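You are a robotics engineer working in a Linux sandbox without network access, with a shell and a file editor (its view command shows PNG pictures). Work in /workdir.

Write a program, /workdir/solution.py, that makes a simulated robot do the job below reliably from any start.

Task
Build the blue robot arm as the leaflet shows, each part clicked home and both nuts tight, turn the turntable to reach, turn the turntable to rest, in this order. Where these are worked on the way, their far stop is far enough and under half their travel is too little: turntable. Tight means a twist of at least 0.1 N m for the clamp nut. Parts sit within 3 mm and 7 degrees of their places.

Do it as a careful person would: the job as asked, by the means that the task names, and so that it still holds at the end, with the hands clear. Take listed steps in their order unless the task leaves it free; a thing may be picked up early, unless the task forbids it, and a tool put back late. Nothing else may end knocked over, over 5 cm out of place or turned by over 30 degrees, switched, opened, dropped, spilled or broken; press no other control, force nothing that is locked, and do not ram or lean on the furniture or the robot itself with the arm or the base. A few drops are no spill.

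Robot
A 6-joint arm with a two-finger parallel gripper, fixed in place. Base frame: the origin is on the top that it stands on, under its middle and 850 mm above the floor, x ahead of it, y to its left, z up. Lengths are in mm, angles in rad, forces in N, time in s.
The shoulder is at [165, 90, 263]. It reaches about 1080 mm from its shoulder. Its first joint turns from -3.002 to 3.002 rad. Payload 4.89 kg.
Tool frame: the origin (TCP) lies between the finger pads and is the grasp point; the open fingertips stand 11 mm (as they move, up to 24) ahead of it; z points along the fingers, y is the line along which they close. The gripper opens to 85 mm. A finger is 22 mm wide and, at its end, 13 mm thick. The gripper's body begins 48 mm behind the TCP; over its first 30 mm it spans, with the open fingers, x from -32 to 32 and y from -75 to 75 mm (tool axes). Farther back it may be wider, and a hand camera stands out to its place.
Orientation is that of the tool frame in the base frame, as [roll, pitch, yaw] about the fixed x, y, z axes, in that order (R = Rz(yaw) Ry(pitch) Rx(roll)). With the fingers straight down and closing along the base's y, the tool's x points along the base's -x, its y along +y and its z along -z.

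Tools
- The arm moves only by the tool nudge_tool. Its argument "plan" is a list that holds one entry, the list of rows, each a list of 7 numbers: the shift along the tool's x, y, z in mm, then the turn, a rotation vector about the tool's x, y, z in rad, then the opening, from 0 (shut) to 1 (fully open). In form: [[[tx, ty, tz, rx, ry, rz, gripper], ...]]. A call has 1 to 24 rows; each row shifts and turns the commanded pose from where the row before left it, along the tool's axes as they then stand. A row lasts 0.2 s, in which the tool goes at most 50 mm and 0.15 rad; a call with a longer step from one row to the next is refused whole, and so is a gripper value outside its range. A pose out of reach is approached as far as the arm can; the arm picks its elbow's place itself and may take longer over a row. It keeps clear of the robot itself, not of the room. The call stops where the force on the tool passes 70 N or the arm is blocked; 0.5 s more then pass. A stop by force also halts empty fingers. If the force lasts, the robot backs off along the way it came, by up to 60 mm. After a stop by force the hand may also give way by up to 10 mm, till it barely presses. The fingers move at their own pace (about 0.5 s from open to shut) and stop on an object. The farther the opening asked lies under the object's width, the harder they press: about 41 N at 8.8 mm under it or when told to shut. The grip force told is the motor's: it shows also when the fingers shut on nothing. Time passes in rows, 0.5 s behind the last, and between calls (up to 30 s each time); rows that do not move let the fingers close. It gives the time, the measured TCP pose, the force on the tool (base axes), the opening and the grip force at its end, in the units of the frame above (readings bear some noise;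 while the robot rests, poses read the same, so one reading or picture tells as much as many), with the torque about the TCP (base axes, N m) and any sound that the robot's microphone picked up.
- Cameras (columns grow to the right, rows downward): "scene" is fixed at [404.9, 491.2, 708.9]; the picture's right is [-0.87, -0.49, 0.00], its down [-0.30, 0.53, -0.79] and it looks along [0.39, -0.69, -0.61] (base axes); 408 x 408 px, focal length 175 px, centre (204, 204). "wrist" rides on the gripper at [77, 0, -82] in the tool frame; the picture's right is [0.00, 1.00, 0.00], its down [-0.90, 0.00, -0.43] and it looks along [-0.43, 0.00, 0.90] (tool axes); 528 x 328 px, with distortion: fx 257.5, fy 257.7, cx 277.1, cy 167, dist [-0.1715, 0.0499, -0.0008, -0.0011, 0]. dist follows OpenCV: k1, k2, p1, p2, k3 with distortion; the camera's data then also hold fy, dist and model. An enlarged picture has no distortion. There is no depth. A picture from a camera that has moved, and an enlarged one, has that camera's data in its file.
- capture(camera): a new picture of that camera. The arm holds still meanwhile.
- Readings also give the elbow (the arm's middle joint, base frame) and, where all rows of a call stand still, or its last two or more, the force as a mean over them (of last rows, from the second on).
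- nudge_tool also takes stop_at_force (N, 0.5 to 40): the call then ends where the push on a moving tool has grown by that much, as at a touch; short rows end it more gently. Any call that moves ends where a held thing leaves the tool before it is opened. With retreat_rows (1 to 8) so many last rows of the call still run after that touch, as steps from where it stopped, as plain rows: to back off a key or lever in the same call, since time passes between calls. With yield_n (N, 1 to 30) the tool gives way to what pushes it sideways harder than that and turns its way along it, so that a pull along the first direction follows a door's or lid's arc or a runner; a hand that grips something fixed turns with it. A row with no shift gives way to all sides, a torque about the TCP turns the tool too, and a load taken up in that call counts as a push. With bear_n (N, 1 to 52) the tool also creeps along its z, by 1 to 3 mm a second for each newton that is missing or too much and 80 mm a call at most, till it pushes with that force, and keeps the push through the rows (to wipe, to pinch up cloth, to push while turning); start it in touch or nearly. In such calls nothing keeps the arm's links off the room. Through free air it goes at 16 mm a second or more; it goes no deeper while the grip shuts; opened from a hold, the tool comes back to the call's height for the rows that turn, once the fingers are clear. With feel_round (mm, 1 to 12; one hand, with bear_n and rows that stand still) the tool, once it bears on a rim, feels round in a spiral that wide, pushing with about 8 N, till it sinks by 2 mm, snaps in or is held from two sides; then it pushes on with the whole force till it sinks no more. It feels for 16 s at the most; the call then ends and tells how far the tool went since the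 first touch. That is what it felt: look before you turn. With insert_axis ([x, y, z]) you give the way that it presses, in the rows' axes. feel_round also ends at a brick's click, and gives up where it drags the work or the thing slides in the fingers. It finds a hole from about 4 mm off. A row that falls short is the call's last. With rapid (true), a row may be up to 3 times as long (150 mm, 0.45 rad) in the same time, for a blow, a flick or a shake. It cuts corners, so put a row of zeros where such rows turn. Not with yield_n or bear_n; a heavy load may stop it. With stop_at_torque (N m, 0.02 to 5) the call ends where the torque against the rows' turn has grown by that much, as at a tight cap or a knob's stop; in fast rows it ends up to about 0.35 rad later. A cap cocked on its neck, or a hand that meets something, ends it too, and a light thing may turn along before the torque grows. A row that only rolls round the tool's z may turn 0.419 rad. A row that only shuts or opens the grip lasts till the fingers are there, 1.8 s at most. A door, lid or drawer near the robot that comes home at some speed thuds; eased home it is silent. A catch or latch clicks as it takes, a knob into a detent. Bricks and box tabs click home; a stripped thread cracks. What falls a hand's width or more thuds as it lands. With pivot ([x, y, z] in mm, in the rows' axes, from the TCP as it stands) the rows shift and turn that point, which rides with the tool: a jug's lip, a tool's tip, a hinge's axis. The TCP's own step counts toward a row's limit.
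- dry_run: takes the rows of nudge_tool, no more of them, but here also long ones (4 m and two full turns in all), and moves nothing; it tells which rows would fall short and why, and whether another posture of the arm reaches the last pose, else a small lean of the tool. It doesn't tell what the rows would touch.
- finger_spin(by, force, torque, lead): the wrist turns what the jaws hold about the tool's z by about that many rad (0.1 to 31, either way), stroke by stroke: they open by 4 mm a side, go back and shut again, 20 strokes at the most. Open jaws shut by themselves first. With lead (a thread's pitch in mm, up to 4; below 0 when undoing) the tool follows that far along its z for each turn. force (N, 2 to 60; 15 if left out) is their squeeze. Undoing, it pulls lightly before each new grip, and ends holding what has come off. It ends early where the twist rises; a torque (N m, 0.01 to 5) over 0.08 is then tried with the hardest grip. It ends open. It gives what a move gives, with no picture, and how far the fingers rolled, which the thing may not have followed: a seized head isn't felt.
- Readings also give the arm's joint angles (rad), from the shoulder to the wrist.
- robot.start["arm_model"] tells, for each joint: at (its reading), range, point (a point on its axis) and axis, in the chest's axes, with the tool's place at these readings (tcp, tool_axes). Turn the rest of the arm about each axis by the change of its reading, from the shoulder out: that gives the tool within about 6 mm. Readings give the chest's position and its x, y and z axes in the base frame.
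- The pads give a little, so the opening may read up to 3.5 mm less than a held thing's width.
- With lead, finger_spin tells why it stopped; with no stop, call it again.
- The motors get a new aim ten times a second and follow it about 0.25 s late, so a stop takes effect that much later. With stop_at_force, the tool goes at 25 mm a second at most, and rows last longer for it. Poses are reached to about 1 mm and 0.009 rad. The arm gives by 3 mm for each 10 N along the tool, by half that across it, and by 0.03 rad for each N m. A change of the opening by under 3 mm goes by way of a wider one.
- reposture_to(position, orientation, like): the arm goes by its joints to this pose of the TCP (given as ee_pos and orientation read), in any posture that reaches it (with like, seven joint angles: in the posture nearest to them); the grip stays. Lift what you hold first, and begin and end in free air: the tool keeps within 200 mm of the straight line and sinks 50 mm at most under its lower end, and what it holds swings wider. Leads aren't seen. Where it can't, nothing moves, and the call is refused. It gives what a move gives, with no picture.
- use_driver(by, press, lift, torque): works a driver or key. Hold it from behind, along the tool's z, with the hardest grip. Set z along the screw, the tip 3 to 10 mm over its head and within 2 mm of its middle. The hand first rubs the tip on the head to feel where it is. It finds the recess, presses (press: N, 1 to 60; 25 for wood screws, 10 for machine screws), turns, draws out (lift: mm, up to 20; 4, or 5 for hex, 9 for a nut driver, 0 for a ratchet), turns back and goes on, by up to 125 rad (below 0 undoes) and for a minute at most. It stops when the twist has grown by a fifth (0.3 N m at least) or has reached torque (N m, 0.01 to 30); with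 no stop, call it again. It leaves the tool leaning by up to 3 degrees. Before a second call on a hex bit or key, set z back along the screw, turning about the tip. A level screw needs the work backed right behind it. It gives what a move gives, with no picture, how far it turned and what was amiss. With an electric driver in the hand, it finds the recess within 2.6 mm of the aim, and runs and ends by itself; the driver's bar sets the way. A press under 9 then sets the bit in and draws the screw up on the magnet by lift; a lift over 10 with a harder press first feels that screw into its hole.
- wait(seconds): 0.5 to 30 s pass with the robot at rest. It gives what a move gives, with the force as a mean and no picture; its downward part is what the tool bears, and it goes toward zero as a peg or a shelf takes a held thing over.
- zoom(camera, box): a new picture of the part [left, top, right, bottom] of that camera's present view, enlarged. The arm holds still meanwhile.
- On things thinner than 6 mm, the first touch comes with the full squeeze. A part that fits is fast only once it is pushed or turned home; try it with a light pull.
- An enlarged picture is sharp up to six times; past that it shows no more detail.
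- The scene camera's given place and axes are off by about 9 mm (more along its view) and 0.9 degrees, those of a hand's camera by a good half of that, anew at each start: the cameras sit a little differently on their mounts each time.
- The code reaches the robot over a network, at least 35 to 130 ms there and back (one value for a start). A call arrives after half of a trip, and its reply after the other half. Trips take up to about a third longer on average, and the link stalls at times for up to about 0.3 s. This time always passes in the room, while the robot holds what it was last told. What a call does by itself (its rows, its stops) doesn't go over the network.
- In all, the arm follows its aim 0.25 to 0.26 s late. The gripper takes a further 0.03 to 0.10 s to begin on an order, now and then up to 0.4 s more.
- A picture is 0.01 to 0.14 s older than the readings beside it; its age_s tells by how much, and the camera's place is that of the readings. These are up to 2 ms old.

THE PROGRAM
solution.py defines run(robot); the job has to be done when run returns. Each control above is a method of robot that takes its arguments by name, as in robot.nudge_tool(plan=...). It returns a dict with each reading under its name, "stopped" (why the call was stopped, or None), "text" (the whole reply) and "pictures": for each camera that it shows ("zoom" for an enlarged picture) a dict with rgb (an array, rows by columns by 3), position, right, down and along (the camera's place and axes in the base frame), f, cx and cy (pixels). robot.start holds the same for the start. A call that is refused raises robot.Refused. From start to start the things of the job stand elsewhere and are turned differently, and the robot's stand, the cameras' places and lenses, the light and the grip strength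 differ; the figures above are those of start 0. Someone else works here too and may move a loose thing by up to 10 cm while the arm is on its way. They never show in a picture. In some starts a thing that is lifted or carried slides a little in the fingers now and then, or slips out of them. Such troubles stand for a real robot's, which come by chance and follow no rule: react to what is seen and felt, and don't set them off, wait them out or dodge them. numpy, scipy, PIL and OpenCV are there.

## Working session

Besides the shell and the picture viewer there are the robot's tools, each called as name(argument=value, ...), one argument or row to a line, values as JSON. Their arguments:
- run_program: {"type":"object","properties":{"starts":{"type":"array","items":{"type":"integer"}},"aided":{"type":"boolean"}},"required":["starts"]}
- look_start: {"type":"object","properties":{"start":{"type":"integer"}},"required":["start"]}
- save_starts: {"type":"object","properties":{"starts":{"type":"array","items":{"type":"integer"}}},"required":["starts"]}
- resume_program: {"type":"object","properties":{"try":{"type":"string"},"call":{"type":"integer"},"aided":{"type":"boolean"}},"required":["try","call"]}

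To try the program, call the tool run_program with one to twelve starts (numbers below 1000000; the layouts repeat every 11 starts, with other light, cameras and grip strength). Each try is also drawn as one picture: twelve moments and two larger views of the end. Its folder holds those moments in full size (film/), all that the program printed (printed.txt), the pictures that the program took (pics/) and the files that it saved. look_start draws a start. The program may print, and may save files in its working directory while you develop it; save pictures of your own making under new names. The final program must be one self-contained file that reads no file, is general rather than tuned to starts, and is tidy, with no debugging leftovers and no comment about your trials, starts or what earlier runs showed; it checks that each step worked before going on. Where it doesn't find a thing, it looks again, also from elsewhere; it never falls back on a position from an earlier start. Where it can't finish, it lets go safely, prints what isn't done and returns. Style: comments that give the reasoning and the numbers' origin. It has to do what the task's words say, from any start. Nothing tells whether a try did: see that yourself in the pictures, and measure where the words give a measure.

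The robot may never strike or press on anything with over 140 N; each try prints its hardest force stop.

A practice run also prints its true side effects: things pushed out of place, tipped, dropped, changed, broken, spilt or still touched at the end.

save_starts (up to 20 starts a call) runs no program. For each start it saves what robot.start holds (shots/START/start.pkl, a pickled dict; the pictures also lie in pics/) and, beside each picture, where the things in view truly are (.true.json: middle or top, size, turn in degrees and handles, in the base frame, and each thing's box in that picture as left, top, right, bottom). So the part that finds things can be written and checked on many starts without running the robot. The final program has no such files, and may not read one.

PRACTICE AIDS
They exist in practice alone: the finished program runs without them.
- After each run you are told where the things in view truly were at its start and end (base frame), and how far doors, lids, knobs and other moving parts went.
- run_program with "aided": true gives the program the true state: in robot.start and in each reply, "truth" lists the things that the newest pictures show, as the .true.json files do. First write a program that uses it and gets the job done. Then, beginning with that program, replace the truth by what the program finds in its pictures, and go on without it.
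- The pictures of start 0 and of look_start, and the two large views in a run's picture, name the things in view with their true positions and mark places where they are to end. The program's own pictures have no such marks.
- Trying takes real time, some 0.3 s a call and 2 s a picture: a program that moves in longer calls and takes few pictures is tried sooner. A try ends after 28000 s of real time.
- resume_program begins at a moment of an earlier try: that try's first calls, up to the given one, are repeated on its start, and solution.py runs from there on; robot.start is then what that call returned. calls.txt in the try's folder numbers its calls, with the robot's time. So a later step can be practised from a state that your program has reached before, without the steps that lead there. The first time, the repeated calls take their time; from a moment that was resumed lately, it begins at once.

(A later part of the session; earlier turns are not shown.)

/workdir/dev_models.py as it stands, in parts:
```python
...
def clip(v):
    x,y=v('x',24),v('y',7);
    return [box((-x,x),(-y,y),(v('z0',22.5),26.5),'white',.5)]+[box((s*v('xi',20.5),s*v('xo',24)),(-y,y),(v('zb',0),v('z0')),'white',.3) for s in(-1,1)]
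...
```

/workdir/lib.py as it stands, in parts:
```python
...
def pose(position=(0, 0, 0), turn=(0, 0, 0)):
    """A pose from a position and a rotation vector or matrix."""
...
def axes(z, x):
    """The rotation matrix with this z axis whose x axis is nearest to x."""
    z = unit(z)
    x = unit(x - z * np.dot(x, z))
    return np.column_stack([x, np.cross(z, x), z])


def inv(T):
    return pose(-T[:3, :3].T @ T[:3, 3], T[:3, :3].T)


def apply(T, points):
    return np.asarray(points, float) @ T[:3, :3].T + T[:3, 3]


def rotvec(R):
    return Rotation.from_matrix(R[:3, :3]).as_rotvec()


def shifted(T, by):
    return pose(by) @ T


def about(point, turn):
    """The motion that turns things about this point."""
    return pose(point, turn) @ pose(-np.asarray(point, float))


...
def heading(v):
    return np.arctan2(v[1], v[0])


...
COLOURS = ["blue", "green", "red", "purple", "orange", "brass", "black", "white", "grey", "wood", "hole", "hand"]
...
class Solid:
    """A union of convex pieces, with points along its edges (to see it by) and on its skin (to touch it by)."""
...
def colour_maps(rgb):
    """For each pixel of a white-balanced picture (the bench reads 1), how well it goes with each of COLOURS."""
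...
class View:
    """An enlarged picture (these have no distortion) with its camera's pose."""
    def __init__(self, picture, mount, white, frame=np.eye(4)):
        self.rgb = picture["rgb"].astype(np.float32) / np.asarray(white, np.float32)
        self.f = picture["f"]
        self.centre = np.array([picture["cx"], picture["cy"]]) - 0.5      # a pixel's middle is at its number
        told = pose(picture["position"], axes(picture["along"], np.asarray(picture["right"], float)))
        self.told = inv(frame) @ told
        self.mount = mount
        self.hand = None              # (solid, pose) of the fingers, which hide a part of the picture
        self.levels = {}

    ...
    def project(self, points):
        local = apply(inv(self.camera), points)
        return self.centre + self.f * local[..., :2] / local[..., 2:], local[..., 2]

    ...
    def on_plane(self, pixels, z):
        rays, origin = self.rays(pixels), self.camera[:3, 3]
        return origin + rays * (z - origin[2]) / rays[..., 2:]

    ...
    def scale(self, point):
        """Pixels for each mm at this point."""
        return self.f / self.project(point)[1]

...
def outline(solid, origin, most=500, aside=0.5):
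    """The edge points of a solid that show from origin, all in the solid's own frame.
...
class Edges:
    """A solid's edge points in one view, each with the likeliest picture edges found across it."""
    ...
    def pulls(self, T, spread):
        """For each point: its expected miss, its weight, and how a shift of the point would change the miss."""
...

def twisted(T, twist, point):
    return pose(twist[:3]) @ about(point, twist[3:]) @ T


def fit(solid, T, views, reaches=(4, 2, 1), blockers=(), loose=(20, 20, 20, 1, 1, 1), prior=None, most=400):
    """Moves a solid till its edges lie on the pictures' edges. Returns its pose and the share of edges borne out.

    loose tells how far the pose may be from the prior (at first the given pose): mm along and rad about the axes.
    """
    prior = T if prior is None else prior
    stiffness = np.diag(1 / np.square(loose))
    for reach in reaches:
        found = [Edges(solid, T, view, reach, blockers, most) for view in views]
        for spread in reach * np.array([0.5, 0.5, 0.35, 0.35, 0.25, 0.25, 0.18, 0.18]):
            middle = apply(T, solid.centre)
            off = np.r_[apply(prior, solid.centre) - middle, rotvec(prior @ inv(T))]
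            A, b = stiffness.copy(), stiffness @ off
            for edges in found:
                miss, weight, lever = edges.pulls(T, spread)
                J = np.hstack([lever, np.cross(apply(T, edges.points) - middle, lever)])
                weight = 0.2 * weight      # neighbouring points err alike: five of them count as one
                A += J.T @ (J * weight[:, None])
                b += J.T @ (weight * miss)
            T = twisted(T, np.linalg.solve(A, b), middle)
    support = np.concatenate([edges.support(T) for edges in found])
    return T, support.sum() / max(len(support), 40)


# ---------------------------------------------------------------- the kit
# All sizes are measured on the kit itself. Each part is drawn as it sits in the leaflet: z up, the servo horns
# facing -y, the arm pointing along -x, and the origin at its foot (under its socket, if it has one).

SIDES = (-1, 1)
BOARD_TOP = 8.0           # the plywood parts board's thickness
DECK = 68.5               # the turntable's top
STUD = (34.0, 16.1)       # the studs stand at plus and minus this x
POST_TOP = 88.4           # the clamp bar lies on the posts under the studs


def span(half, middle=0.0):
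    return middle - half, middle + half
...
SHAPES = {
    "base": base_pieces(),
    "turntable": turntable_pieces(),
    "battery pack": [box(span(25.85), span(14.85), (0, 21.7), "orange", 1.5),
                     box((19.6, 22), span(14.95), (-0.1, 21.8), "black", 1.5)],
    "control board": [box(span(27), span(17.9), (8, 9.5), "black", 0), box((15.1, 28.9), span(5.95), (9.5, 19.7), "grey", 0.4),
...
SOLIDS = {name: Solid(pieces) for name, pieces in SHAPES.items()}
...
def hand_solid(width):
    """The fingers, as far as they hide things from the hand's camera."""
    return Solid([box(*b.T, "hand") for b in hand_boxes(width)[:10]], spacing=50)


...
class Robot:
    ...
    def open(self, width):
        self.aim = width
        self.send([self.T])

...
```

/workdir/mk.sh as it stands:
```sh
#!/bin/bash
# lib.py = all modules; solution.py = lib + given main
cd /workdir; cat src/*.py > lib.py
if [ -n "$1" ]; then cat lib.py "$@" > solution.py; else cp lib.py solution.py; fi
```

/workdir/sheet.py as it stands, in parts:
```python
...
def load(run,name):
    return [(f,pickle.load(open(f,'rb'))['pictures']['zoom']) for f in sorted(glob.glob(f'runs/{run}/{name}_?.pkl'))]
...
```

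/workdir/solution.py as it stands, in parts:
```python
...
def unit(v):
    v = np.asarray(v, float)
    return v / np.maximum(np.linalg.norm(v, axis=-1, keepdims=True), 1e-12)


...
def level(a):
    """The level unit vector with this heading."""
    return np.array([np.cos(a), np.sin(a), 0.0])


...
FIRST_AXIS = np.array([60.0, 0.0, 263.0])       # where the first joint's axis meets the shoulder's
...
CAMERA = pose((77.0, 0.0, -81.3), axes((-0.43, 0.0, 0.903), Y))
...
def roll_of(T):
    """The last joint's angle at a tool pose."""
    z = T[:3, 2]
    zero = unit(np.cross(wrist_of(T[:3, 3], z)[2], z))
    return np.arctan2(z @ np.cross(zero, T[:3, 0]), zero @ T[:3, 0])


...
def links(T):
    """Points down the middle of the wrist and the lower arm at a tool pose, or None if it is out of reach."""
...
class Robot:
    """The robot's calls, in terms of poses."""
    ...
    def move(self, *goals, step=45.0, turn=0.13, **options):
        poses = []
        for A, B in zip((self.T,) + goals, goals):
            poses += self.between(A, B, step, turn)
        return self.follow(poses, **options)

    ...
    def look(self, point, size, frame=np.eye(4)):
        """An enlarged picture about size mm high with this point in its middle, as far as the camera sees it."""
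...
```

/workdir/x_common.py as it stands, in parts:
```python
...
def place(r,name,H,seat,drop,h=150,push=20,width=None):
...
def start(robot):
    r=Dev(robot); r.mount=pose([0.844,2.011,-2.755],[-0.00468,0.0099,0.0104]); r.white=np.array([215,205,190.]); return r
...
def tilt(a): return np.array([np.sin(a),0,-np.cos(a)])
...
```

View /workdir/m.png

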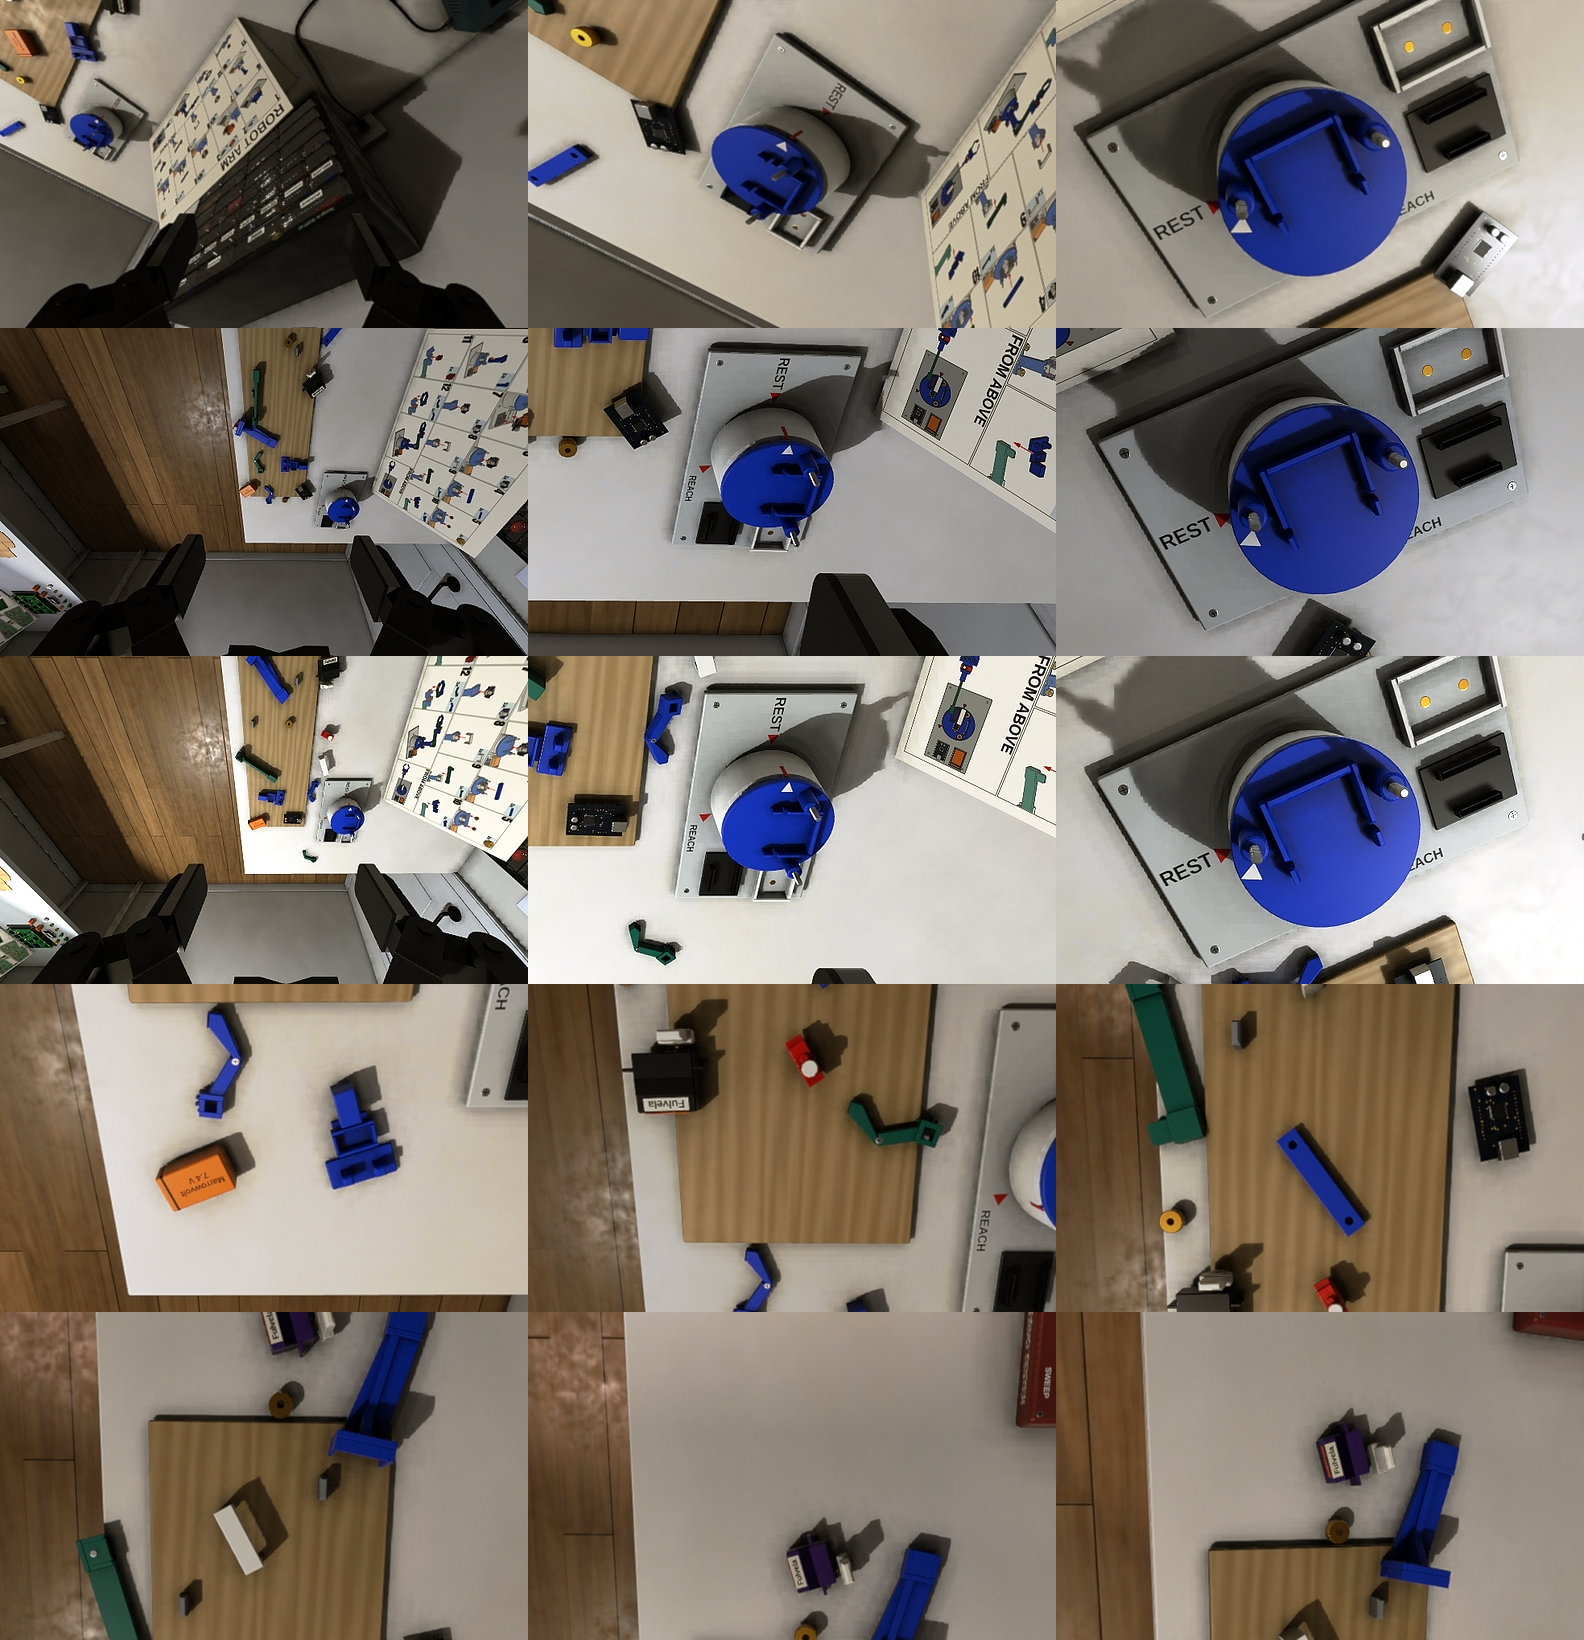

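```bash
cd /workdir && python3 - <<'E'
s=open('src/c_vision.py').read()
i=s.index('def twisted(')
s=s[:i]+'''def twisted(T, twist, point):
    return pose(twist[:3]) @ about(point, twist[3:]) @ T


SPREADS = np.array([0.5, 0.5, 0.35, 0.35, 0.25, 0.25, 0.18, 0.18])      # shares of the reach, narrowing step by step
ALIKE = 0.2                                                             # neighbouring points err alike: five count as one


def fit(solid, T, views, reaches=(4, 2, 1), blockers=(), loose=(20, 20, 20, 1, 1, 1), prior=None, most=400):
    """Moves a solid till its edges lie on the pictures' edges. Returns its pose and the share of edges borne out.

    loose tells how far the pose may be from the prior (at first the given pose): mm along and rad about the axes.
    """
    prior = T if prior is None else prior
    stiffness = np.diag(1 / np.square(loose))
    for reach in reaches:
        found = [Edges(solid, T, view, reach, blockers, most) for view in views]
        for spread in reach * SPREADS:
            middle = apply(T, solid.centre)
            off = np.r_[apply(prior, solid.centre) - middle, rotvec(prior @ inv(T))]
            A, b = stiffness.copy(), stiffness @ off
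            for edges in found:
                miss, weight, lever = edges.pulls(T, spread)
                J = np.hstack([lever, np.cross(apply(T, edges.points) - middle, lever)])
                A += ALIKE * J.T @ (J * weight[:, None])
                b += ALIKE * J.T @ (weight * miss)
            T = twisted(T, np.linalg.solve(A, b), middle)
    support = np.concatenate([edges.support(T) for edges in found])
    return T, support.sum() / max(len(support), 40)


def calibrate(solid, T, views):
    """Finds the camera's true pose in its told one, from views all round a solid that stands on the bench.

    The views' common mount is changed in place. Returns the solid's pose and the share of edges borne out.
    """
    mount = views[0].mount
    # The told pose is off by about 5 mm and 0.01 rad; the solid is free but for its height and tilt.
    stiffness = 1 / np.square([6, 6, 6, 0.02, 0.02, 0.02, 50, 50, 0.1, 0.001, 0.001, 1])
    alone = [fit(solid, T, [view], (12, 6, 3, 1.5), loose=(9, 9, 6, 0.015, 0.015, 0.05)) for view in views]
    for reach in (0, 3, 1.5, 1):
        poses = [T] * len(views) if reach else [P for P, _ in alone]
        found = [Edges(solid, P, view, reach or 1.5, (), 700) for P, view in zip(poses, views)]
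        for spread in (reach or 12) * SPREADS:
            A, b = np.diag(stiffness), -stiffness * np.r_[mount[:3, 3], rotvec(mount), np.zeros(6)]
            for edges in found:
                miss, weight, lever = edges.pulls(T, spread)
                points, camera = apply(T, edges.points), edges.view.camera
                J = np.hstack([-lever @ camera[:3, :3], -np.cross(points - camera[:3, 3], lever) @ camera[:3, :3],
                               lever, np.cross(points - T[:3, 3], lever)])
                A += ALIKE * J.T @ (J * weight[:, None])
                b += ALIKE * J.T @ (weight * miss)
            step = np.linalg.solve(A, b)
            mount[:] = mount @ pose(step[:3], step[3:6])
            T = twisted(T, step[6:], T[:3, 3])
    return T, np.concatenate([edges.support(T) for edges in found]).mean()


# ---------------------------------------------------------------- searching pictures for solids

BINS = 8          # directions of edges that are told apart
WINDOW = 18       # how far round a seed is searched, in a sketch's pixels


class Sketch:
    """A view brought down to about one pixel for each grain (mm): its edges by direction, and its colours."""

    def __init__(self, view, grain):
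        self.view, self.grain = view, grain
        self.shrink = min(1.0, 1 / (grain * view.scale(view.on_plane(view.centre_pixel, 0))))
        soft = cv2.GaussianBlur(view.rgb, (0, 0), 0.5 / self.shrink)
        small = cv2.resize(soft, None, fx=self.shrink, fy=self.shrink, interpolation=cv2.INTER_LINEAR)
        tones = np.sqrt(small + np.float32(0.02))
        du, dv = (cv2.Sobel(tones, -1, *order) / 4 for order in ((1, 0), (0, 1)))
        self.tensor = uu, uv, vv = (du * du).sum(2), (du * dv).sum(2), (dv * dv).sum(2)
        self.strength = uu + vv + 0.04 ** 2
        layers = [cv2.dilate(np.maximum((np.cos(a) * (uu - vv) + 2 * np.sin(a) * uv) / self.strength, 0).astype(np.float32),
                             np.ones((3, 3))) for a in 2 * np.pi * np.arange(BINS) / BINS]
        self.colours = colour_maps(small)
        layers = [cv2.blur(layer, (2, 2)) for layer in layers] + list(np.moveaxis(self.colours, 2, 0))
        # Beyond the picture's border all that can be said is "perhaps".
        self.border = 6 * WINDOW
        padded = np.pad(layers, [(0, 0), (self.border,) * 2, (self.border,) * 2], constant_values=0.3)
        self.windows = np.lib.stride_tricks.sliding_window_view(padded, (2 * WINDOW + 1,) * 2, (1, 2))

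    def pixels(self, points):
        return (self.view.project(points)[0] + 0.5) * self.shrink - 0.5

    def rays_end(self, pixels, z):
        return self.view.on_plane((np.asarray(pixels, float) + 0.5) / self.shrink - 0.5, z)

    def blobs(self, colour, area):
        """Seeds on the patches of this colour that may hold a thing which shows about area (mm2) of it."""
        mask = cv2.morphologyEx(np.uint8(self.colours[..., COLOURS.index(colour)] > 0.5), cv2.MORPH_CLOSE, np.ones((3, 3)))
        count, labels, stats, _ = cv2.connectedComponentsWithStats(mask)
        seeds = []
        for k in range(1, count):
            share = stats[k, cv2.CC_STAT_AREA] * self.grain ** 2 / area
            if 0.2 < share < 8:
                spots = np.argwhere(labels == k)[:, ::-1]
                # A patch that is too large may be several things that touch: its ends are tried too.
                offsets = spots - spots.mean(0)
                along = offsets @ np.linalg.eigh(offsets.T @ offsets)[1][:, 1]
                shares = np.array_split(spots[np.argsort(along)], int(share + 0.6)) if share > 1.4 else []
                seeds += [part.mean(0) for part in [spots] + shares]
        return seeds

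    def corners(self, known, count):
        """Seeds where edges of all directions meet, away from the known (solid, pose) pairs."""
        free = np.ones(self.strength.shape, np.uint8)
        for solid, T in known:
            for piece in solid.pieces:
                if self.view.project(apply(T, piece.corners))[1].min() > 20:
                    cv2.fillConvexPoly(free, cv2.convexHull(np.int32(self.pixels(apply(T, piece.corners)))), 0)
        free = cv2.erode(free, np.ones((5, 5)))
        uu, uv, vv = (cv2.GaussianBlur(t * free / self.strength, (0, 0), 10) for t in self.tensor)
        busy = uu + vv - np.hypot(uu - vv, 2 * uv)
        peaks = np.argwhere((busy == cv2.dilate(busy, np.ones((WINDOW, WINDOW)))) & (busy > 0.02))
        return [peak[::-1] for peak in peaks[np.argsort(-busy[tuple(peaks.T)])][:count]]

    def match(self, solid, T):
        """How well the solid fits at best, if it is shifted a little from this pose, and the pose so shifted."""
        origin = self.view.camera[:3, 3]
        index, points, across, colours = outline(solid, apply(inv(T), origin), 140, 1.5)
        points, across = apply(T, points), across @ T[:3, :3].T
        here = self.pixels(points)
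        du, dv = (self.pixels(points + solid.edges[index, 3:6] @ T[:3, :3].T) - here).T
        direction = np.rint(np.arctan2(du, -dv) * BINS / np.pi).astype(int) % BINS

        def mean(layer, pixels):
            u, v = np.clip(np.rint(pixels).astype(int) + self.border - WINDOW, 0, np.subtract(self.windows.shape[2:0:-1], 1)).T
            return self.windows[layer, v, u].sum(0) / max(len(u), 1)

        beside = np.stack([self.pixels(points + side * max(1.5, self.grain) * across) for side in (-1, 1)], 1)
        own, known = colours.max(1), colours >= 0
        rim = ~known[:, 1] & (own >= 0) & (own <= COLOURS.index("black"))
        score = (mean(direction, here) * (0.25 + 0.75 * mean(BINS + colours[known], beside[known]))
                 * (1 - 0.6 * mean(BINS + own[rim], 2 * beside[rim, 1] - here[rim])))
        v, u = np.unravel_index(score.argmax(), score.shape)
        middle = apply(T, solid.centre)
        return score[v, u], shifted(T, self.rays_end(self.pixels(middle) + (u - WINDOW, v - WINDOW), middle[2]) - middle)
'''
s=s.replace("""        told = pose(picture["position"]""","""        self.centre_pixel = np.array(self.rgb.shape[1::-1]) / 2
        told = pose(picture["position"]""")
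open('src/c_vision.py','w').write(s)
E
cat > dv.py <<'E'
import pickle,json,glob,time,sys
exec(open('/workdir/lib.py').read())
np.set_printoptions(suppress=True,precision=2,linewidth=200)
def show(T): return '%s %s'%(T[:3,3].round(1),Rotation.from_matrix(T[:3,:3]).as_euler('xyz',degrees=True).round(1))
def truth(s):
    out=[]
    for f in sorted(glob.glob('/workdir/shots/%d/pics/*.true.json'%s)):
        for t in json.load(open(f))['things']:
            if not any(o['name']==t['name'] and o['centre']==t['centre'] for o in out): out.append(t)
    return out
def mkview(d,mount,white):
    v=View(dict(rgb=d['rgb'],f=d['f'],cx=d['centre'][0]+.5,cy=d['centre'][1]+.5,position=d['told'][:3,3],along=d['told'][:3,2],right=d['told'][:3,0]),mount,white)
    v.hand=hand_solid(d['width']),d['T']; v.kind=d.get('kind'); return v
def overlay(view,items,zoom=1):
    im=(255*np.clip(view.rgb[...,::-1]*.85,0,1)**.6).astype(np.uint8).copy()
    im=cv2.resize(im,None,fx=zoom,fy=zoom)
    for solid,T in items:
        e=Edges(solid,T,view,1,[],500)
        if len(e.points):
            for p,s in zip(view.project(apply(T,e.points))[0],e.support(T)): cv2.circle(im,tuple(int(k) for k in ((p+.5)*zoom-.5)*16),12,(0,255,255) if s>.3 else (255,0,255),-1,cv2.LINE_AA,4)
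    return im
def montage(ims,cols,name='m.png'):
    ims=list(ims)
    while len(ims)%cols: ims.append(ims[0]*0)
    cv2.imwrite(name,np.vstack([np.hstack(ims[i:i+cols]) for i in range(0,len(ims),cols)]))
E
cat > t1.py <<'E'
exec(open('dv.py').read())
def white_of(ims):
    p=np.vstack([i[::4,::4].reshape(-1,3) for i in ims]).astype(float)
    p=p[(p.min(1)>.6*p.max(1))&(p.max(1)<254)]
    b=p.sum(1); return np.median(p[(b>np.percentile(b,60))&(b<np.percentile(b,90))],0)
STAND=Solid(SHAPES['base']+SHAPES['turntable'])
res={}
for s in range(11):
    D=pickle.load(open('runs/014_start%d/data.pkl'%s,'rb')); tr={t['name']:t for t in truth(s)}
    w=white_of([d['rgb'] for d in D[2:8]]); mount=np.eye(4); V=[mkview(d,mount,w) for d in D]
    t=time.time(); sk=Sketch(V[0],2.5); seeds=sk.blobs('blue',6000); pts=[sk.rays_end(p,65) for p in seeds]
    sk=Sketch(V[1],1.5); p=sk.rays_end(sk.blobs('blue',7000)[0],65); best=[]
    for q in sk.blobs('blue',7000):
        p=sk.rays_end(q,65)
        best+=[sk.match(STAND,pose((p[0],p[1],0),Z*a)) for a in np.arange(0,6.28,.06)]
    best.sort(key=lambda a:-a[0]); T,sc=fit(STAND,best[0][1],[V[1]],(6,3,1.5),loose=(9,9,6,.015,.015,.1))
    t1=time.time(); T=pose((T[0,3],T[1,3],0),Z*heading(T[:3,0]))
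    B,sup=calibrate(STAND,T,V[2:8])
    print(s,w,len(pts),'match %.2f fit %.2f'%(best[0][0],sc),show(T),'->',show(B),tr['turntable']['pivot'],'%.2f'%sup,mount[:3,3],rotvec(mount)*1000,'%.1f %.1f'%(t1-t,time.time()-t1))
    res[s]=(w,mount.copy(),B)
pickle.dump(res,open('cal.pkl','wb'))
E
./mk.sh; python3 t1.py
```

```text
0 [210. 204. 197.] 4 match 0.81 fit 0.54 [866.  197.1   0. ] [0.  0.  0.2] -> [868.3 204.8   0.6] [0.  0.  0.5] [869.0, 205.0, 63.0] 0.60 [ 0.26  2.21 -3.59] [-4.92 13.59  4.74] 1.5 1.7
1 [175. 166. 152.] 2 match 0.76 fit 0.53 [ 766.4 -478.2    0. ] [  0.    0.  -45.7] -> [ 759.4 -469.5    0.9] [  0.1  -0.1 -45.3] [760.0, -469.0, 63.0] 0.61 [  1.85  -4.11 -11.2 ] [ 1.39  7.43 -0.77] 1.6 1.5
2 [152. 157. 168.] 4 match 0.85 fit 0.51 [868.5 207.5   0. ] [ 0.   0.  -0.2] -> [869.8 204.6   0.9] [ 0.1 -0.1 -0.3] [869.0, 205.0, 63.0] 0.61 [0.1  1.   3.88] [-0.81 -4.09  1.57] 1.4 1.7
3 [155. 149. 141.] 3 match 0.77 fit 0.52 [ 768.  -473.2    0. ] [  0.    0.  -45.1] -> [ 759.6 -469.4   -0.2] [  0.   -0.1 -45. ] [759.0, -470.0, 63.0] 0.61 [ 0.03 -6.79 -7.74] [-3.81  2.59  1.64] 1.5 1.6
4 [167. 157. 143.] 4 match 0.85 fit 0.54 [869.4 215.6   0. ] [0.  0.  0.2] -> [869.1 205.    0.4] [ 0.2 -0.1  0. ] [869.0, 205.0, 63.0] 0.62 [-2.45  0.86  7.54] [ 3.82 -7.03  1.92] 1.5 1.6
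5 [187. 196. 196.] 5 match 0.85 fit 0.58 [866.  212.5   0. ] [0.  0.  0.4] -> [868.6 205.    0.1] [ 0.2 -0.   0. ] [869.0, 205.0, 63.0] 0.65 [-4.29  0.15  9.56] [ 4.3  -3.15  9.1 ] 1.4 1.6
6 [165. 164. 162.] 3 match 0.81 fit 0.59 [946.5 212.3   0. ] [ 0.   0.  -2.1] -> [942.6 208.7  -0.2] [-0.1 -0.1 -1.3] [943.0, 209.0, 63.0] 0.64 [-2.06 -2.03 -9.68] [ -8.17   0.54 -14.34] 0.8 1.6
7 [164. 154. 144.] 3 match 0.85 fit 0.53 [853.9 194.9   0. ] [ 0.   0.  -3.2] -> [850.9 201.    0.3] [ 0.  -0.1 -3.3] [851.0, 201.0, 63.0] 0.61 [ 3.34 -0.2  -6.79] [-1.92  4.08  2.26] 0.8 1.5
8 [190. 199. 208.] 3 match 0.84 fit 0.47 [861.6 202.    0. ] [0.  0.  0.1] -> [868.5 205.1   0. ] [-0.  -0.   0.4] [869.0, 205.0, 63.0] 0.55 [2.16 0.04 3.47] [-11.49   5.1   -2.07] 1.3 1.4
9 [130. 139. 143.] 4 match 0.84 fit 0.54 [871.1 203.    0. ] [ 0.   0.  -0.6] -> [868.8 204.9   0.1] [ 0.2 -0.   0.1] [869.0, 205.0, 63.0] 0.63 [-1.44  1.42  7.35] [  6.36   7.82 -11.48] 1.4 1.4
10 [208. 206. 200.] 4 match 0.85 fit 0.60 [879.  208.1   0. ] [0.  0.  0.1] -> [868.6 204.7   0.4] [ 0.1 -0.1  0.2] [869.0, 205.0, 63.0] 0.64 [-3.64  0.46 -8.44] [ 9.57  1.07 -0.88] 1.4 1.4
```

```bash
cd /workdir && python3 - <<'E'
s=open('src/c_vision.py').read()
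s=s.replace('''    # The told pose is off by about 5 mm and 0.01 rad; the solid is free but for its height and tilt.
    stiffness = 1 / np.square([6, 6, 6, 0.02, 0.02, 0.02, 50, 50, 0.1, 0.001, 0.001, 1])
''','''    stiffness = 1 / np.square([6, 6, 12, 0.02, 0.02, 0.02, 50, 50, 1])      # the told pose's errors; the solid is free
''').replace("rotvec(mount), np.zeros(6)]","rotvec(mount), np.zeros(3)]").replace("lever, np.cross(points - T[:3, 3], lever)])","lever[:, :2], np.cross(points - T[:3, 3], lever)[:, 2:]])").replace("T = twisted(T, step[6:], T[:3, 3])","T = twisted(T, np.r_[step[6:8], 0, 0, 0, step[8]], T[:3, 3])").replace("loose=(9, 9, 6, 0.015, 0.015, 0.05)","loose=(9, 9, 9, 0.015, 0.015, 0.05)")
open('src/c_vision.py','w').write(s)
E
cat > xc2.py <<'E'
import pickle
def stance(target,distance,side=0,aside=.26,across=0,lean=0):
    toward=heading(FIRST_AXIS-target); ray=unit([-np.tan(aside),np.tan(across),1])
    for l in np.arange(lean,1.2,.05):
        R=axes(-Z-np.tan(l)*level(toward),level(toward+side))
        T=pose(target-R@(distance*ray+CAMERA[:3,3]),R)
        if links(T) is not None: return T
def run(robot):
    r=Robot(robot); r.white=np.ones(3); out=[]
    def shot(kind,p,size):
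        v=r.look(p,size); out.append(dict(kind=kind,rgb=v.rgb.astype(np.uint8),f=v.f,centre=v.centre,told=v.told,T=r.T,width=r.width,point=p))
    def go(T):
        r.move(T)
        if r.stopped or 'out of reach' in r.reply['text']: print('TROUBLE',r.reply['text'])
    truth={}
    for t in robot.start['truth']: truth[t['name']]=t
    piv=np.array(truth['turntable']['pivot'],float); piv[2]=0; B=pose(piv,Z*np.radians(truth['robot arm base']['yaw']))
    p=piv+Z*60
    for d,side,aside,across,lean in CAL:
        go(stance(p,d,side,aside,across,lean)); shot('cal',p,140)
    p=apply(B,(-180,-200,0)); go(stance(p,620,0,.26,0,0)); shot('board',p,2000)
    pickle.dump(out,open('data.pkl','wb'))
CAL=[(400,0,.26,0,0),(270,0,.26,.55,0),(270,0,.26,-.55,0),(180,0,.3,0,0),(200,0,.3,0,.5),(220,1.6,.3,0,0),(270,1.6,.26,.5,0),(270,1.6,.26,-.5,0),(220,-1.6,.3,0,0),(270,-1.6,.26,.5,0),(270,-1.6,.26,-.5,0),(300,-2.6,.1,0,0)]
E
./mk.sh xc2.py; python3 - <<'E'
exec(open('/workdir/solution.py').read())
for piv in([868,205,0],[943,209,0]):
    p=np.array(piv,float)+Z*60
    for a in CAL:
        T=stance(p,*a); print(a,T[:3,3].round(),T[:3,2].round(2),apply(T,CAMERA[:3,3]).round(),round(roll_of(T),2))
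E
```

```text
(400, 0, 0.26, 0, 0) [843. 199. 365.] [ 0.  0. -1.] [768. 180. 447.] -0.17
(270, 0, 0.26, 0.55, 0) [919.  76. 203.] [ 0.  0. -1.] [844.  57. 284.] -0.32
(270, 0, 0.26, -0.55, 0) [851. 343. 203.] [ 0.  0. -1.] [776. 324. 284.] 0.0
(180, 0, 0.3, 0, 0) [891. 211. 151.] [ 0.  0. -1.] [816. 192. 232.] -0.16
(200, 0, 0.3, 0, 0.5) [832. 196. 165.] [ 0.46  0.12 -0.88] [729. 170. 199.] -0.17
(220, 1.6, 0.3, 0, 0) [865. 217. 189.] [ 0.  0. -1.] [886. 142. 270.] -1.75
(270, 1.6, 0.26, 0.5, 0) [954. 247. 231.] [ 0.19  0.05 -0.98] [959. 169. 312.] -1.73
(270, 1.6, 0.26, -0.5, 0) [742. 185. 209.] [ 0.  0. -1.] [764. 111. 291.] -1.77
(220, -1.6, 0.3, 0, 0) [871. 193. 189.] [ 0.  0. -1.] [854. 268. 270.] 1.42
(270, -1.6, 0.26, 0.5, 0) [748. 162. 209.] [ 0.  0. -1.] [732. 237. 291.] 1.39
(270, -1.6, 0.26, -0.5, 0) [963. 209. 231.] [ 0.19  0.05 -0.98] [931. 280. 312.] 1.43
(300, -2.6, 0.1, 0, 0) [835. 172. 277.] [ 0.  0. -1.] [889. 226. 359.] 2.4
(400, 0, 0.26, 0, 0) [888. 196. 361.] [ 0.1   0.02 -1.  ] [806. 177. 434.] -0.16
(270, 0, 0.26, 0.55, 0) [978.  76. 204.] [ 0.1   0.02 -1.  ] [895.  56. 277.] -0.3
(270, 0, 0.26, -0.55, 0) [914. 344. 204.] [ 0.1   0.02 -1.  ] [832. 324. 277.] 0.0
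(180, 0, 0.3, 0, 0) [957. 212. 153.] [ 0.1   0.02 -1.  ] [875. 193. 226.] -0.15
(200, 0, 0.3, 0, 0.5) [907. 200. 165.] [ 0.47  0.11 -0.88] [803. 176. 199.] -0.16
(220, 1.6, 0.3, 0, 0) [934. 219. 189.] [ 0.05  0.01 -1.  ] [950. 144. 270.] -1.74
(270, 1.6, 0.26, 0.5, 0) [1004.  243.  243.] [ 0.33  0.08 -0.94] [996. 162. 321.] -1.72
(270, 1.6, 0.26, -0.5, 0) [817. 191. 209.] [ 0.  0. -1.] [837. 117. 291.] -1.76
(220, -1.6, 0.3, 0, 0) [939. 196. 189.] [ 0.05  0.01 -1.  ] [920. 270. 270.] 1.44
(270, -1.6, 0.26, 0.5, 0) [823. 168. 209.] [ 0.  0. -1.] [807. 244. 291.] 1.41
(270, -1.6, 0.26, -0.5, 0) [1012.  206.  243.] [ 0.33  0.08 -0.94] [969. 275. 321.] 1.44
(300, -2.6, 0.1, 0, 0) [909. 176. 277.] [ 0.  0. -1.] [964. 230. 359.] 2.42
```

run_program(
  starts=[0,4,9],
  aided=true,
)

```text
start 0: the program ran to its end; ended at 37 s after 27 calls; force stops 0; side effects: none; picture: runs/015_start0/film.png
truly, at the start (base frame, mm): robot arm base middle [885.0, 205.0, 31.0], turned 0.0 degrees; clamp bar middle [700.0, 71.0, 12.0], turned -3.0 degrees; control board middle [996.0, 20.0, 10.0], turned -62.0 degrees; battery pack middle [919.0, -79.0, 19.0], turned 81.0 degrees; shoulder servo middle [604.0, 106.0, 24.0], turned -144.0 degrees; clamp nut middle [1074.0, -26.0, 7.0], turned -64.0 degrees; clamp nut middle [541.0, 5.0, 15.0], turned 59.0 degrees; upper arm middle [486.0, 73.0, 25.0], turned 153.0 degrees; elbow servo middle [601.0, -9.0, 26.0], turned -5.0 degrees; servo clip middle [467.0, -48.0, 17.0], turned 9.0 degrees; forearm middle [661.0, -100.0, 20.0], turned 179.0 degrees; claw plate middle [812.0, 56.0, 19.0], turned 3.0 degrees; claw servo middle [707.0, 113.0, 15.0], turned -156.0 degrees; claw finger middle [809.0, -78.0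, 14.0], turned 131.0 degrees; claw finger middle [744.0, -17.0, 14.0], turned -4.0 degrees; turntable middle [869.0, 208.0, 68.0], turned to 0.0 degrees (shut 0.0, open 120.0)
truly, at the end (base frame, mm): robot arm base middle [885.0, 205.0, 31.0], turned 0.0 degrees; clamp bar middle [700.0, 71.0, 12.0], turned -3.0 degrees; control board middle [996.0, 20.0, 10.0], turned -62.0 degrees; battery pack middle [919.0, -79.0, 19.0], turned 81.0 degrees; shoulder servo middle [604.0, 106.0, 24.0], turned -144.0 degrees; clamp nut middle [1074.0, -26.0, 7.0], turned -64.0 degrees; clamp nut middle [541.0, 5.0, 15.0], turned 59.0 degrees; upper arm middle [486.0, 73.0, 25.0], turned 153.0 degrees; elbow servo middle [601.0, -9.0, 26.0], turned -5.0 degrees; servo clip middle [467.0, -48.0, 17.0], turned 9.0 degrees; forearm middle [661.0, -100.0, 20.0], turned 179.0 degrees; claw plate middle [812.0, 56.0, 19.0], turned 3.0 degrees; claw servo middle [707.0, 113.0, 15.0], turned -156.0 degrees; claw finger middle [809.0, -78.0, 14.0], turned 131.0 degrees; claw finger middle [744.0, -17.0, 14.0], turned -4.0 degrees; turntable middle [869.0, 208.0, 68.0], turned to 0.0 degrees (shut 0.0, open 120.0)
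truly, parts that move: turntable turns from 0 (shut) to 120 (open) degrees: 0 at the start, 0 to 0 on the way, 0 at the end

start 4: the program ran to its end; ended at 34 s after 27 calls; force stops 0; side effects: none; picture: runs/015_start4/film.png
truly, at the start (base frame, mm): robot arm base middle [885.0, 205.0, 31.0], turned 0.0 degrees; clamp bar middle [719.0, 1.0, 12.0], turned -143.0 degrees; control board middle [674.0, 128.0, 10.0], turned 13.0 degrees; battery pack middle [1052.0, -49.0, 11.0], turned -68.0 degrees; shoulder servo middle [811.0, -84.0, 27.0], turned -88.0 degrees; clamp nut middle [474.0, 12.0, 7.0], turned 162.0 degrees; clamp nut middle [748.0, -110.0, 7.0], turned -57.0 degrees; upper arm middle [459.0, 78.0, 23.0], turned 79.0 degrees; elbow servo middle [418.0, 21.0, 18.0], turned -163.0 degrees; servo clip middle [568.0, -16.0, 21.0], turned -152.0 degrees; forearm middle [632.0, -118.0, 7.0], turned -165.0 degrees; claw plate middle [1022.0, 65.0, 11.0], turned -161.0 degrees; claw servo middle [803.0, 9.0, 23.0], turned 121.0 degrees; claw finger middle [974.0, -27.0, 6.0], turned -7.0 degrees; claw finger middle [848.0, 71.0, 14.0], turned 73.0 degrees; turntable middle [869.0, 208.0, 68.0], turned to 0.0 degrees (shut 0.0, open 120.0)
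truly, at the end (base frame, mm): robot arm base middle [885.0, 205.0, 31.0], turned 0.0 degrees; clamp bar middle [719.0, 1.0, 12.0], turned -143.0 degrees; control board middle [674.0, 128.0, 10.0], turned 13.0 degrees; battery pack middle [1052.0, -49.0, 11.0], turned -68.0 degrees; shoulder servo middle [811.0, -84.0, 27.0], turned -88.0 degrees; clamp nut middle [474.0, 12.0, 7.0], turned 162.0 degrees; clamp nut middle [748.0, -110.0, 7.0], turned -57.0 degrees; upper arm middle [459.0, 78.0, 23.0], turned 79.0 degrees; elbow servo middle [418.0, 21.0, 18.0], turned -163.0 degrees; servo clip middle [568.0, -16.0, 21.0], turned -152.0 degrees; forearm middle [632.0, -118.0, 7.0], turned -165.0 degrees; claw plate middle [1022.0, 65.0, 11.0], turned -161.0 degrees; claw servo middle [803.0, 9.0, 23.0], turned 121.0 degrees; claw finger middle [974.0, -27.0, 6.0], turned -7.0 degrees; claw finger middle [848.0, 71.0, 14.0], turned 73.0 degrees; turntable middle [869.0, 208.0, 68.0], turned to 0.0 degrees (shut 0.0, open 120.0)
truly, parts that move: turntable turns from 0 (shut) to 120 (open) degrees: 0 at the start, 0 to 0 on the way, 0 at the end

start 9: the program ran to its end; ended at 37 s after 27 calls; force stops 0; side effects: none; picture: runs/015_start9/film.png
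truly, at the start (base frame, mm): robot arm base middle [885.0, 205.0, 31.0], turned 0.0 degrees; clamp bar middle [703.0, 108.0, 10.0], turned 70.0 degrees; control board middle [1037.0, 71.0, 10.0], turned 175.0 degrees; battery pack middle [889.0, -93.0, 17.0], turned 43.0 degrees; shoulder servo middle [500.0, -73.0, 27.0], turned 164.0 degrees; clamp nut middle [463.0, 123.0, 7.0], turned 25.0 degrees; clamp nut middle [411.0, -20.0, 7.0], turned 136.0 degrees; upper arm middle [444.0, 58.0, 23.0], turned -119.0 degrees; elbow servo middle [601.0, -9.0, 26.0], turned -5.0 degrees; servo clip middle [758.0, -104.0, 13.0], turned -172.0 degrees; forearm middle [596.0, -109.0, 10.0], turned 152.0 degrees; claw plate middle [863.0, 44.0, 19.0], turned 88.0 degrees; claw servo middle [816.0, 112.0, 15.0], turned 81.0 degrees; claw finger middle [756.0, -3.0, 14.0], turned 4.0 degrees; claw finger middle [994.0, -52.0, 6.0], turned 140.0 degrees; turntable middle [869.0, 208.0, 68.0], turned to 0.0 degrees (shut 0.0, open 120.0)
truly, at the end (base frame, mm): robot arm base middle [885.0, 205.0, 31.0], turned 0.0 degrees; clamp bar middle [703.0, 108.0, 10.0], turned 70.0 degrees; control board middle [1037.0, 71.0, 10.0], turned 175.0 degrees; battery pack middle [889.0, -93.0, 17.0], turned 43.0 degrees; shoulder servo middle [500.0, -73.0, 27.0], turned 164.0 degrees; clamp nut middle [463.0, 123.0, 7.0], turned 25.0 degrees; clamp nut middle [411.0, -20.0, 7.0], turned 136.0 degrees; upper arm middle [444.0, 58.0, 23.0], turned -119.0 degrees; elbow servo middle [601.0, -9.0, 26.0], turned -5.0 degrees; servo clip middle [758.0, -104.0, 13.0], turned -172.0 degrees; forearm middle [596.0, -109.0, 10.0], turned 152.0 degrees; claw plate middle [863.0, 44.0, 19.0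], turned 88.0 degrees; claw servo middle [816.0, 112.0, 15.0], turned 81.0 degrees; claw finger middle [756.0, -3.0, 14.0], turned 4.0 degrees; claw finger middle [994.0, -52.0, 6.0], turned 140.0 degrees; turntable middle [869.0, 208.0, 68.0], turned to 0.0 degrees (shut 0.0, open 120.0)
truly, parts that move: turntable turns from 0 (shut) to 120 (open) degrees: 0 at the start, 0 to 0 on the way, 0 at the end
```

```bash
cd /workdir && cat > t2.py <<'E'
exec(open('dv.py').read())
STAND=Solid(SHAPES['base']+SHAPES['turntable']); cal=pickle.load(open('cal.pkl','rb'))
for s in (0,4,9):
    D=pickle.load(open('runs/015_start%d/data.pkl'%s,'rb'))[:12]+pickle.load(open('runs/014_start%d/data.pkl'%s,'rb'))[2:8]
    w,_,B=cal[s]; B=pose((868,205,0),Z*.004)
    for name,sub in(('all',range(18)),('12',range(12)),('A',(0,1,3,6,7,9,10)),('B',(0,3,6,7,9,10)),('C',(0,1,3,7,8)),('D',(0,4,6,7,9,10)),('old',range(12,18))):
      for so,sn in((STAND,'both'),)+(((SOLIDS['turntable'],'tt'),(SOLIDS['base'],'base')) if name=='all' else ()):
        mount=np.eye(4); V=[mkview(D[i],mount,w) for i in sub]
        T,sup=calibrate(so,B,V); 
        print(s,name,sn,T[:2,3],'%.2f'%np.degrees(heading(T[:3,0])),'%.2f'%sup,mount[:3,3],rotvec(mount)*1000,'tcp',apply(CAMERA@mount@inv(CAMERA),(0,0,60))-(0,0,60))
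        if name=='all' and sn=='both': keep=T,V
    T,V=keep
    print(np.array([(lambda P:np.r_[P[:3,3]-T[:3,3],rotvec(P@inv(T))[2]*1000])(fit(STAND,T,[v],(1.5,1),loose=(3,3,3,.0001,.0001,.1))[0]) for v in V]).T)
E
python3 t2.py
```

```text
0 all both [868.4  204.74] 0.03 0.59 [ 0.85  2.17 -2.86] [-4.1   9.71 11.86] tcp [-1.31  2.3  -3.84]
0 all tt [868.4  204.68] -0.03 0.65 [ 0.82  2.14 -2.9 ] [-4.4   9.76 12.01] tcp [-1.31  2.28 -3.89]
0 all base [868.38 204.81] 0.01 0.49 [ 0.65  2.24 -2.79] [-3.79 10.26 12.  ] tcp [-1.36  2.19 -3.78]
0 12 both [868.42 204.71] 0.02 0.59 [ 0.82  2.21 -2.8 ] [-3.94  9.7  11.9 ] tcp [-1.35  2.27 -3.79]
0 A both [868.43 204.77] 0.03 0.60 [ 0.68  2.25 -2.85] [-3.97  9.93 11.86] tcp [-1.37  2.17 -3.86]
0 B both [868.42 204.77] 0.02 0.61 [ 0.69  2.28 -2.87] [-3.91  9.9  11.95] tcp [-1.38  2.17 -3.88]
0 C both [868.39 204.72] 0.02 0.60 [ 0.67  2.1  -2.76] [-4.05  9.91 11.99] tcp [-1.29  2.15 -3.71]
0 D both [868.44 204.76] 0.03 0.60 [ 0.8   2.13 -2.88] [-4.38  9.62 11.86] tcp [-1.31  2.24 -3.87]
0 old both [868.34 204.81] 0.56 0.59 [ 0.26  1.73 -3.16] [-5.69 13.87  3.62] tcp [-1.    2.45 -4.06]
[[ 0.1  -0.01  0.44 -0.12  0.31  0.16 -0.2  -0.01  0.14  0.32 -0.05 -0.28  0.57  0.14 -0.18 -0.09 -0.18  0.08]
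 [ 0.14  0.11 -0.79  0.17  0.1  -0.07 -0.07  0.04 -0.07  0.07  0.03 -0.02  0.21 -0.15  0.2  -0.15  0.13  0.19]
 [-0.45  0.06 -0.63  0.04 -0.16 -0.43 -0.4   0.04  0.18 -0.39 -0.61 -0.36 -0.34 -0.09  0.09 -0.27 -0.32 -0.18]
 [-1.14 -0.54  0.6  -0.11 -0.96  0.29  1.22  0.02  0.14 -1.36  0.08  0.5   0.26 -0.56  0.09  0.88 -0.93  1.35]]
4 all both [869.09 204.89] 0.10 0.60 [-2.5   1.22  7.96] [ 5.88 -6.72  1.22] tcp [-3.69 -3.59  7.11]
4 all tt [869.05 204.8 ] 0.02 0.66 [-2.59  1.33  7.86] [ 6.28 -6.53  1.56] tcp [-3.69 -3.65  7.01]
4 all base [869.11 205.01] 0.08 0.51 [-2.36  1.23  8.15] [ 5.91 -7.01  0.78] tcp [-3.78 -3.5   7.28]
4 12 both [869.13 204.89] 0.11 0.59 [-2.53  1.35  7.97] [ 6.35 -6.65  1.3 ] tcp [-3.74 -3.61  7.1 ]
4 A both [869.15 204.85] 0.11 0.60 [-2.5   1.6   7.93] [ 7.19 -6.84  0.8 ] tcp [-3.83 -3.61  7.02]
4 B both [869.16 204.85] 0.14 0.60 [-2.53  1.55  7.96] [ 7.13 -6.76  0.61] tcp [-3.81 -3.62  7.06]
4 C both [869.04 205.01] 0.11 0.61 [-2.41  1.74  7.93] [ 7.72 -6.74  0.75] tcp [-3.89 -3.5   7.  ]
4 D both [869.22 204.87] 0.12 0.60 [-2.45  1.16  7.97] [ 5.86 -7.    0.53] tcp [-3.65 -3.58  7.14]
4 old both [869.02 204.93] 0.14 0.61 [-2.5   0.61  7.88] [ 3.56 -6.45  0.18] tcp [-3.44 -3.54  7.12]
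[[ 0.32 -0.04  0.52 -0.29  0.01 -0.09  0.2  -0.09 -0.14  0.32 -0.09 -0.   -0.08 -0.13  0.05 -0.06  0.05 -0.09]
 [ 0.31 -0.23 -0.43  0.12  0.11 -0.07 -0.09 -0.15  0.13 -0.31 -0.05  0.06  0.18 -0.42  0.18 -0.02  0.06  0.06]
 [-0.41  0.15 -0.33 -0.34  0.04  0.09 -0.58  0.48  0.32 -0.06 -0.52 -0.24 -0.13 -0.12  0.46 -0.38 -0.01 -0.  ]
 [-1.18 -2.06 -0.03 -0.37 -2.26  0.18  1.66 -1.1   0.91 -1.06  1.05  0.52 -0.5   0.98 -0.48 -0.84 -0.49  0.88]]
9 all both [868.85 204.79] 0.07 0.63 [-1.16  1.83  7.56] [  8.11   6.53 -10.77] tcp [-3.74 -0.03  6.66]
9 all tt [868.84 204.69] -0.03 0.68 [-1.14  1.78  7.51] [  7.75   6.25 -10.53] tcp [-3.73 -0.05  6.61]
9 all base [868.85 204.92] 0.04 0.53 [-1.16  2.    7.65] [  8.75   6.73 -11.  ] tcp [-3.85  0.01  6.72]
9 12 both [868.89 204.8 ] 0.07 0.63 [-1.15  1.9   7.58] [  8.38   6.45 -10.76] tcp [-3.78 -0.03  6.67]
9 A both [868.78 204.81] 0.07 0.64 [-1.09  1.91  7.54] [  8.45   6.26 -11.06] tcp [-3.76  0.    6.63]
9 B both [868.82 204.82] 0.09 0.64 [-1.09  1.85  7.56] [  8.33   6.31 -11.39] tcp [-3.74  0.01  6.67]
9 C both [868.98 204.65] -0.02 0.64 [-1.12  1.95  7.64] [ 8.28  5.5  -9.62] tcp [-3.86 -0.16  6.69]
9 D both [868.8  204.83] 0.09 0.63 [-1.21  1.91  7.55] [  8.46   6.62 -11.35] tcp [-3.76 -0.06  6.64]
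9 old both [868.78 204.8 ] 0.28 0.63 [-1.47  1.4   7.52] [  6.55   8.51 -13.93] tcp [-3.55  0.01  6.69]
[[ 0.16 -0.23  0.45  0.02  0.1   0.3  -0.35 -0.24  0.21  0.06 -0.06 -0.    0.06  0.19 -0.11 -0.17 -0.01 -0.16]
 [ 0.24 -0.12 -0.42 -0.06  0.12 -0.08  0.2  -0.44  0.02  0.05 -0.04 -0.04 -0.07 -0.38  0.28 -0.02  0.14 -0.01]
 [-0.47  0.1  -0.64  0.22 -0.17 -0.11 -0.51  0.52 -0.02 -0.14 -0.24 -0.29 -0.11 -0.02  0.36 -0.05 -0.15  0.03]
 [-1.29 -1.86 -0.47  0.62 -2.03  0.65  1.61  1.28  0.56 -0.51  0.29  0.64 -0.98  1.04 -0.35 -0.79 -0.31  1.3 ]]
```

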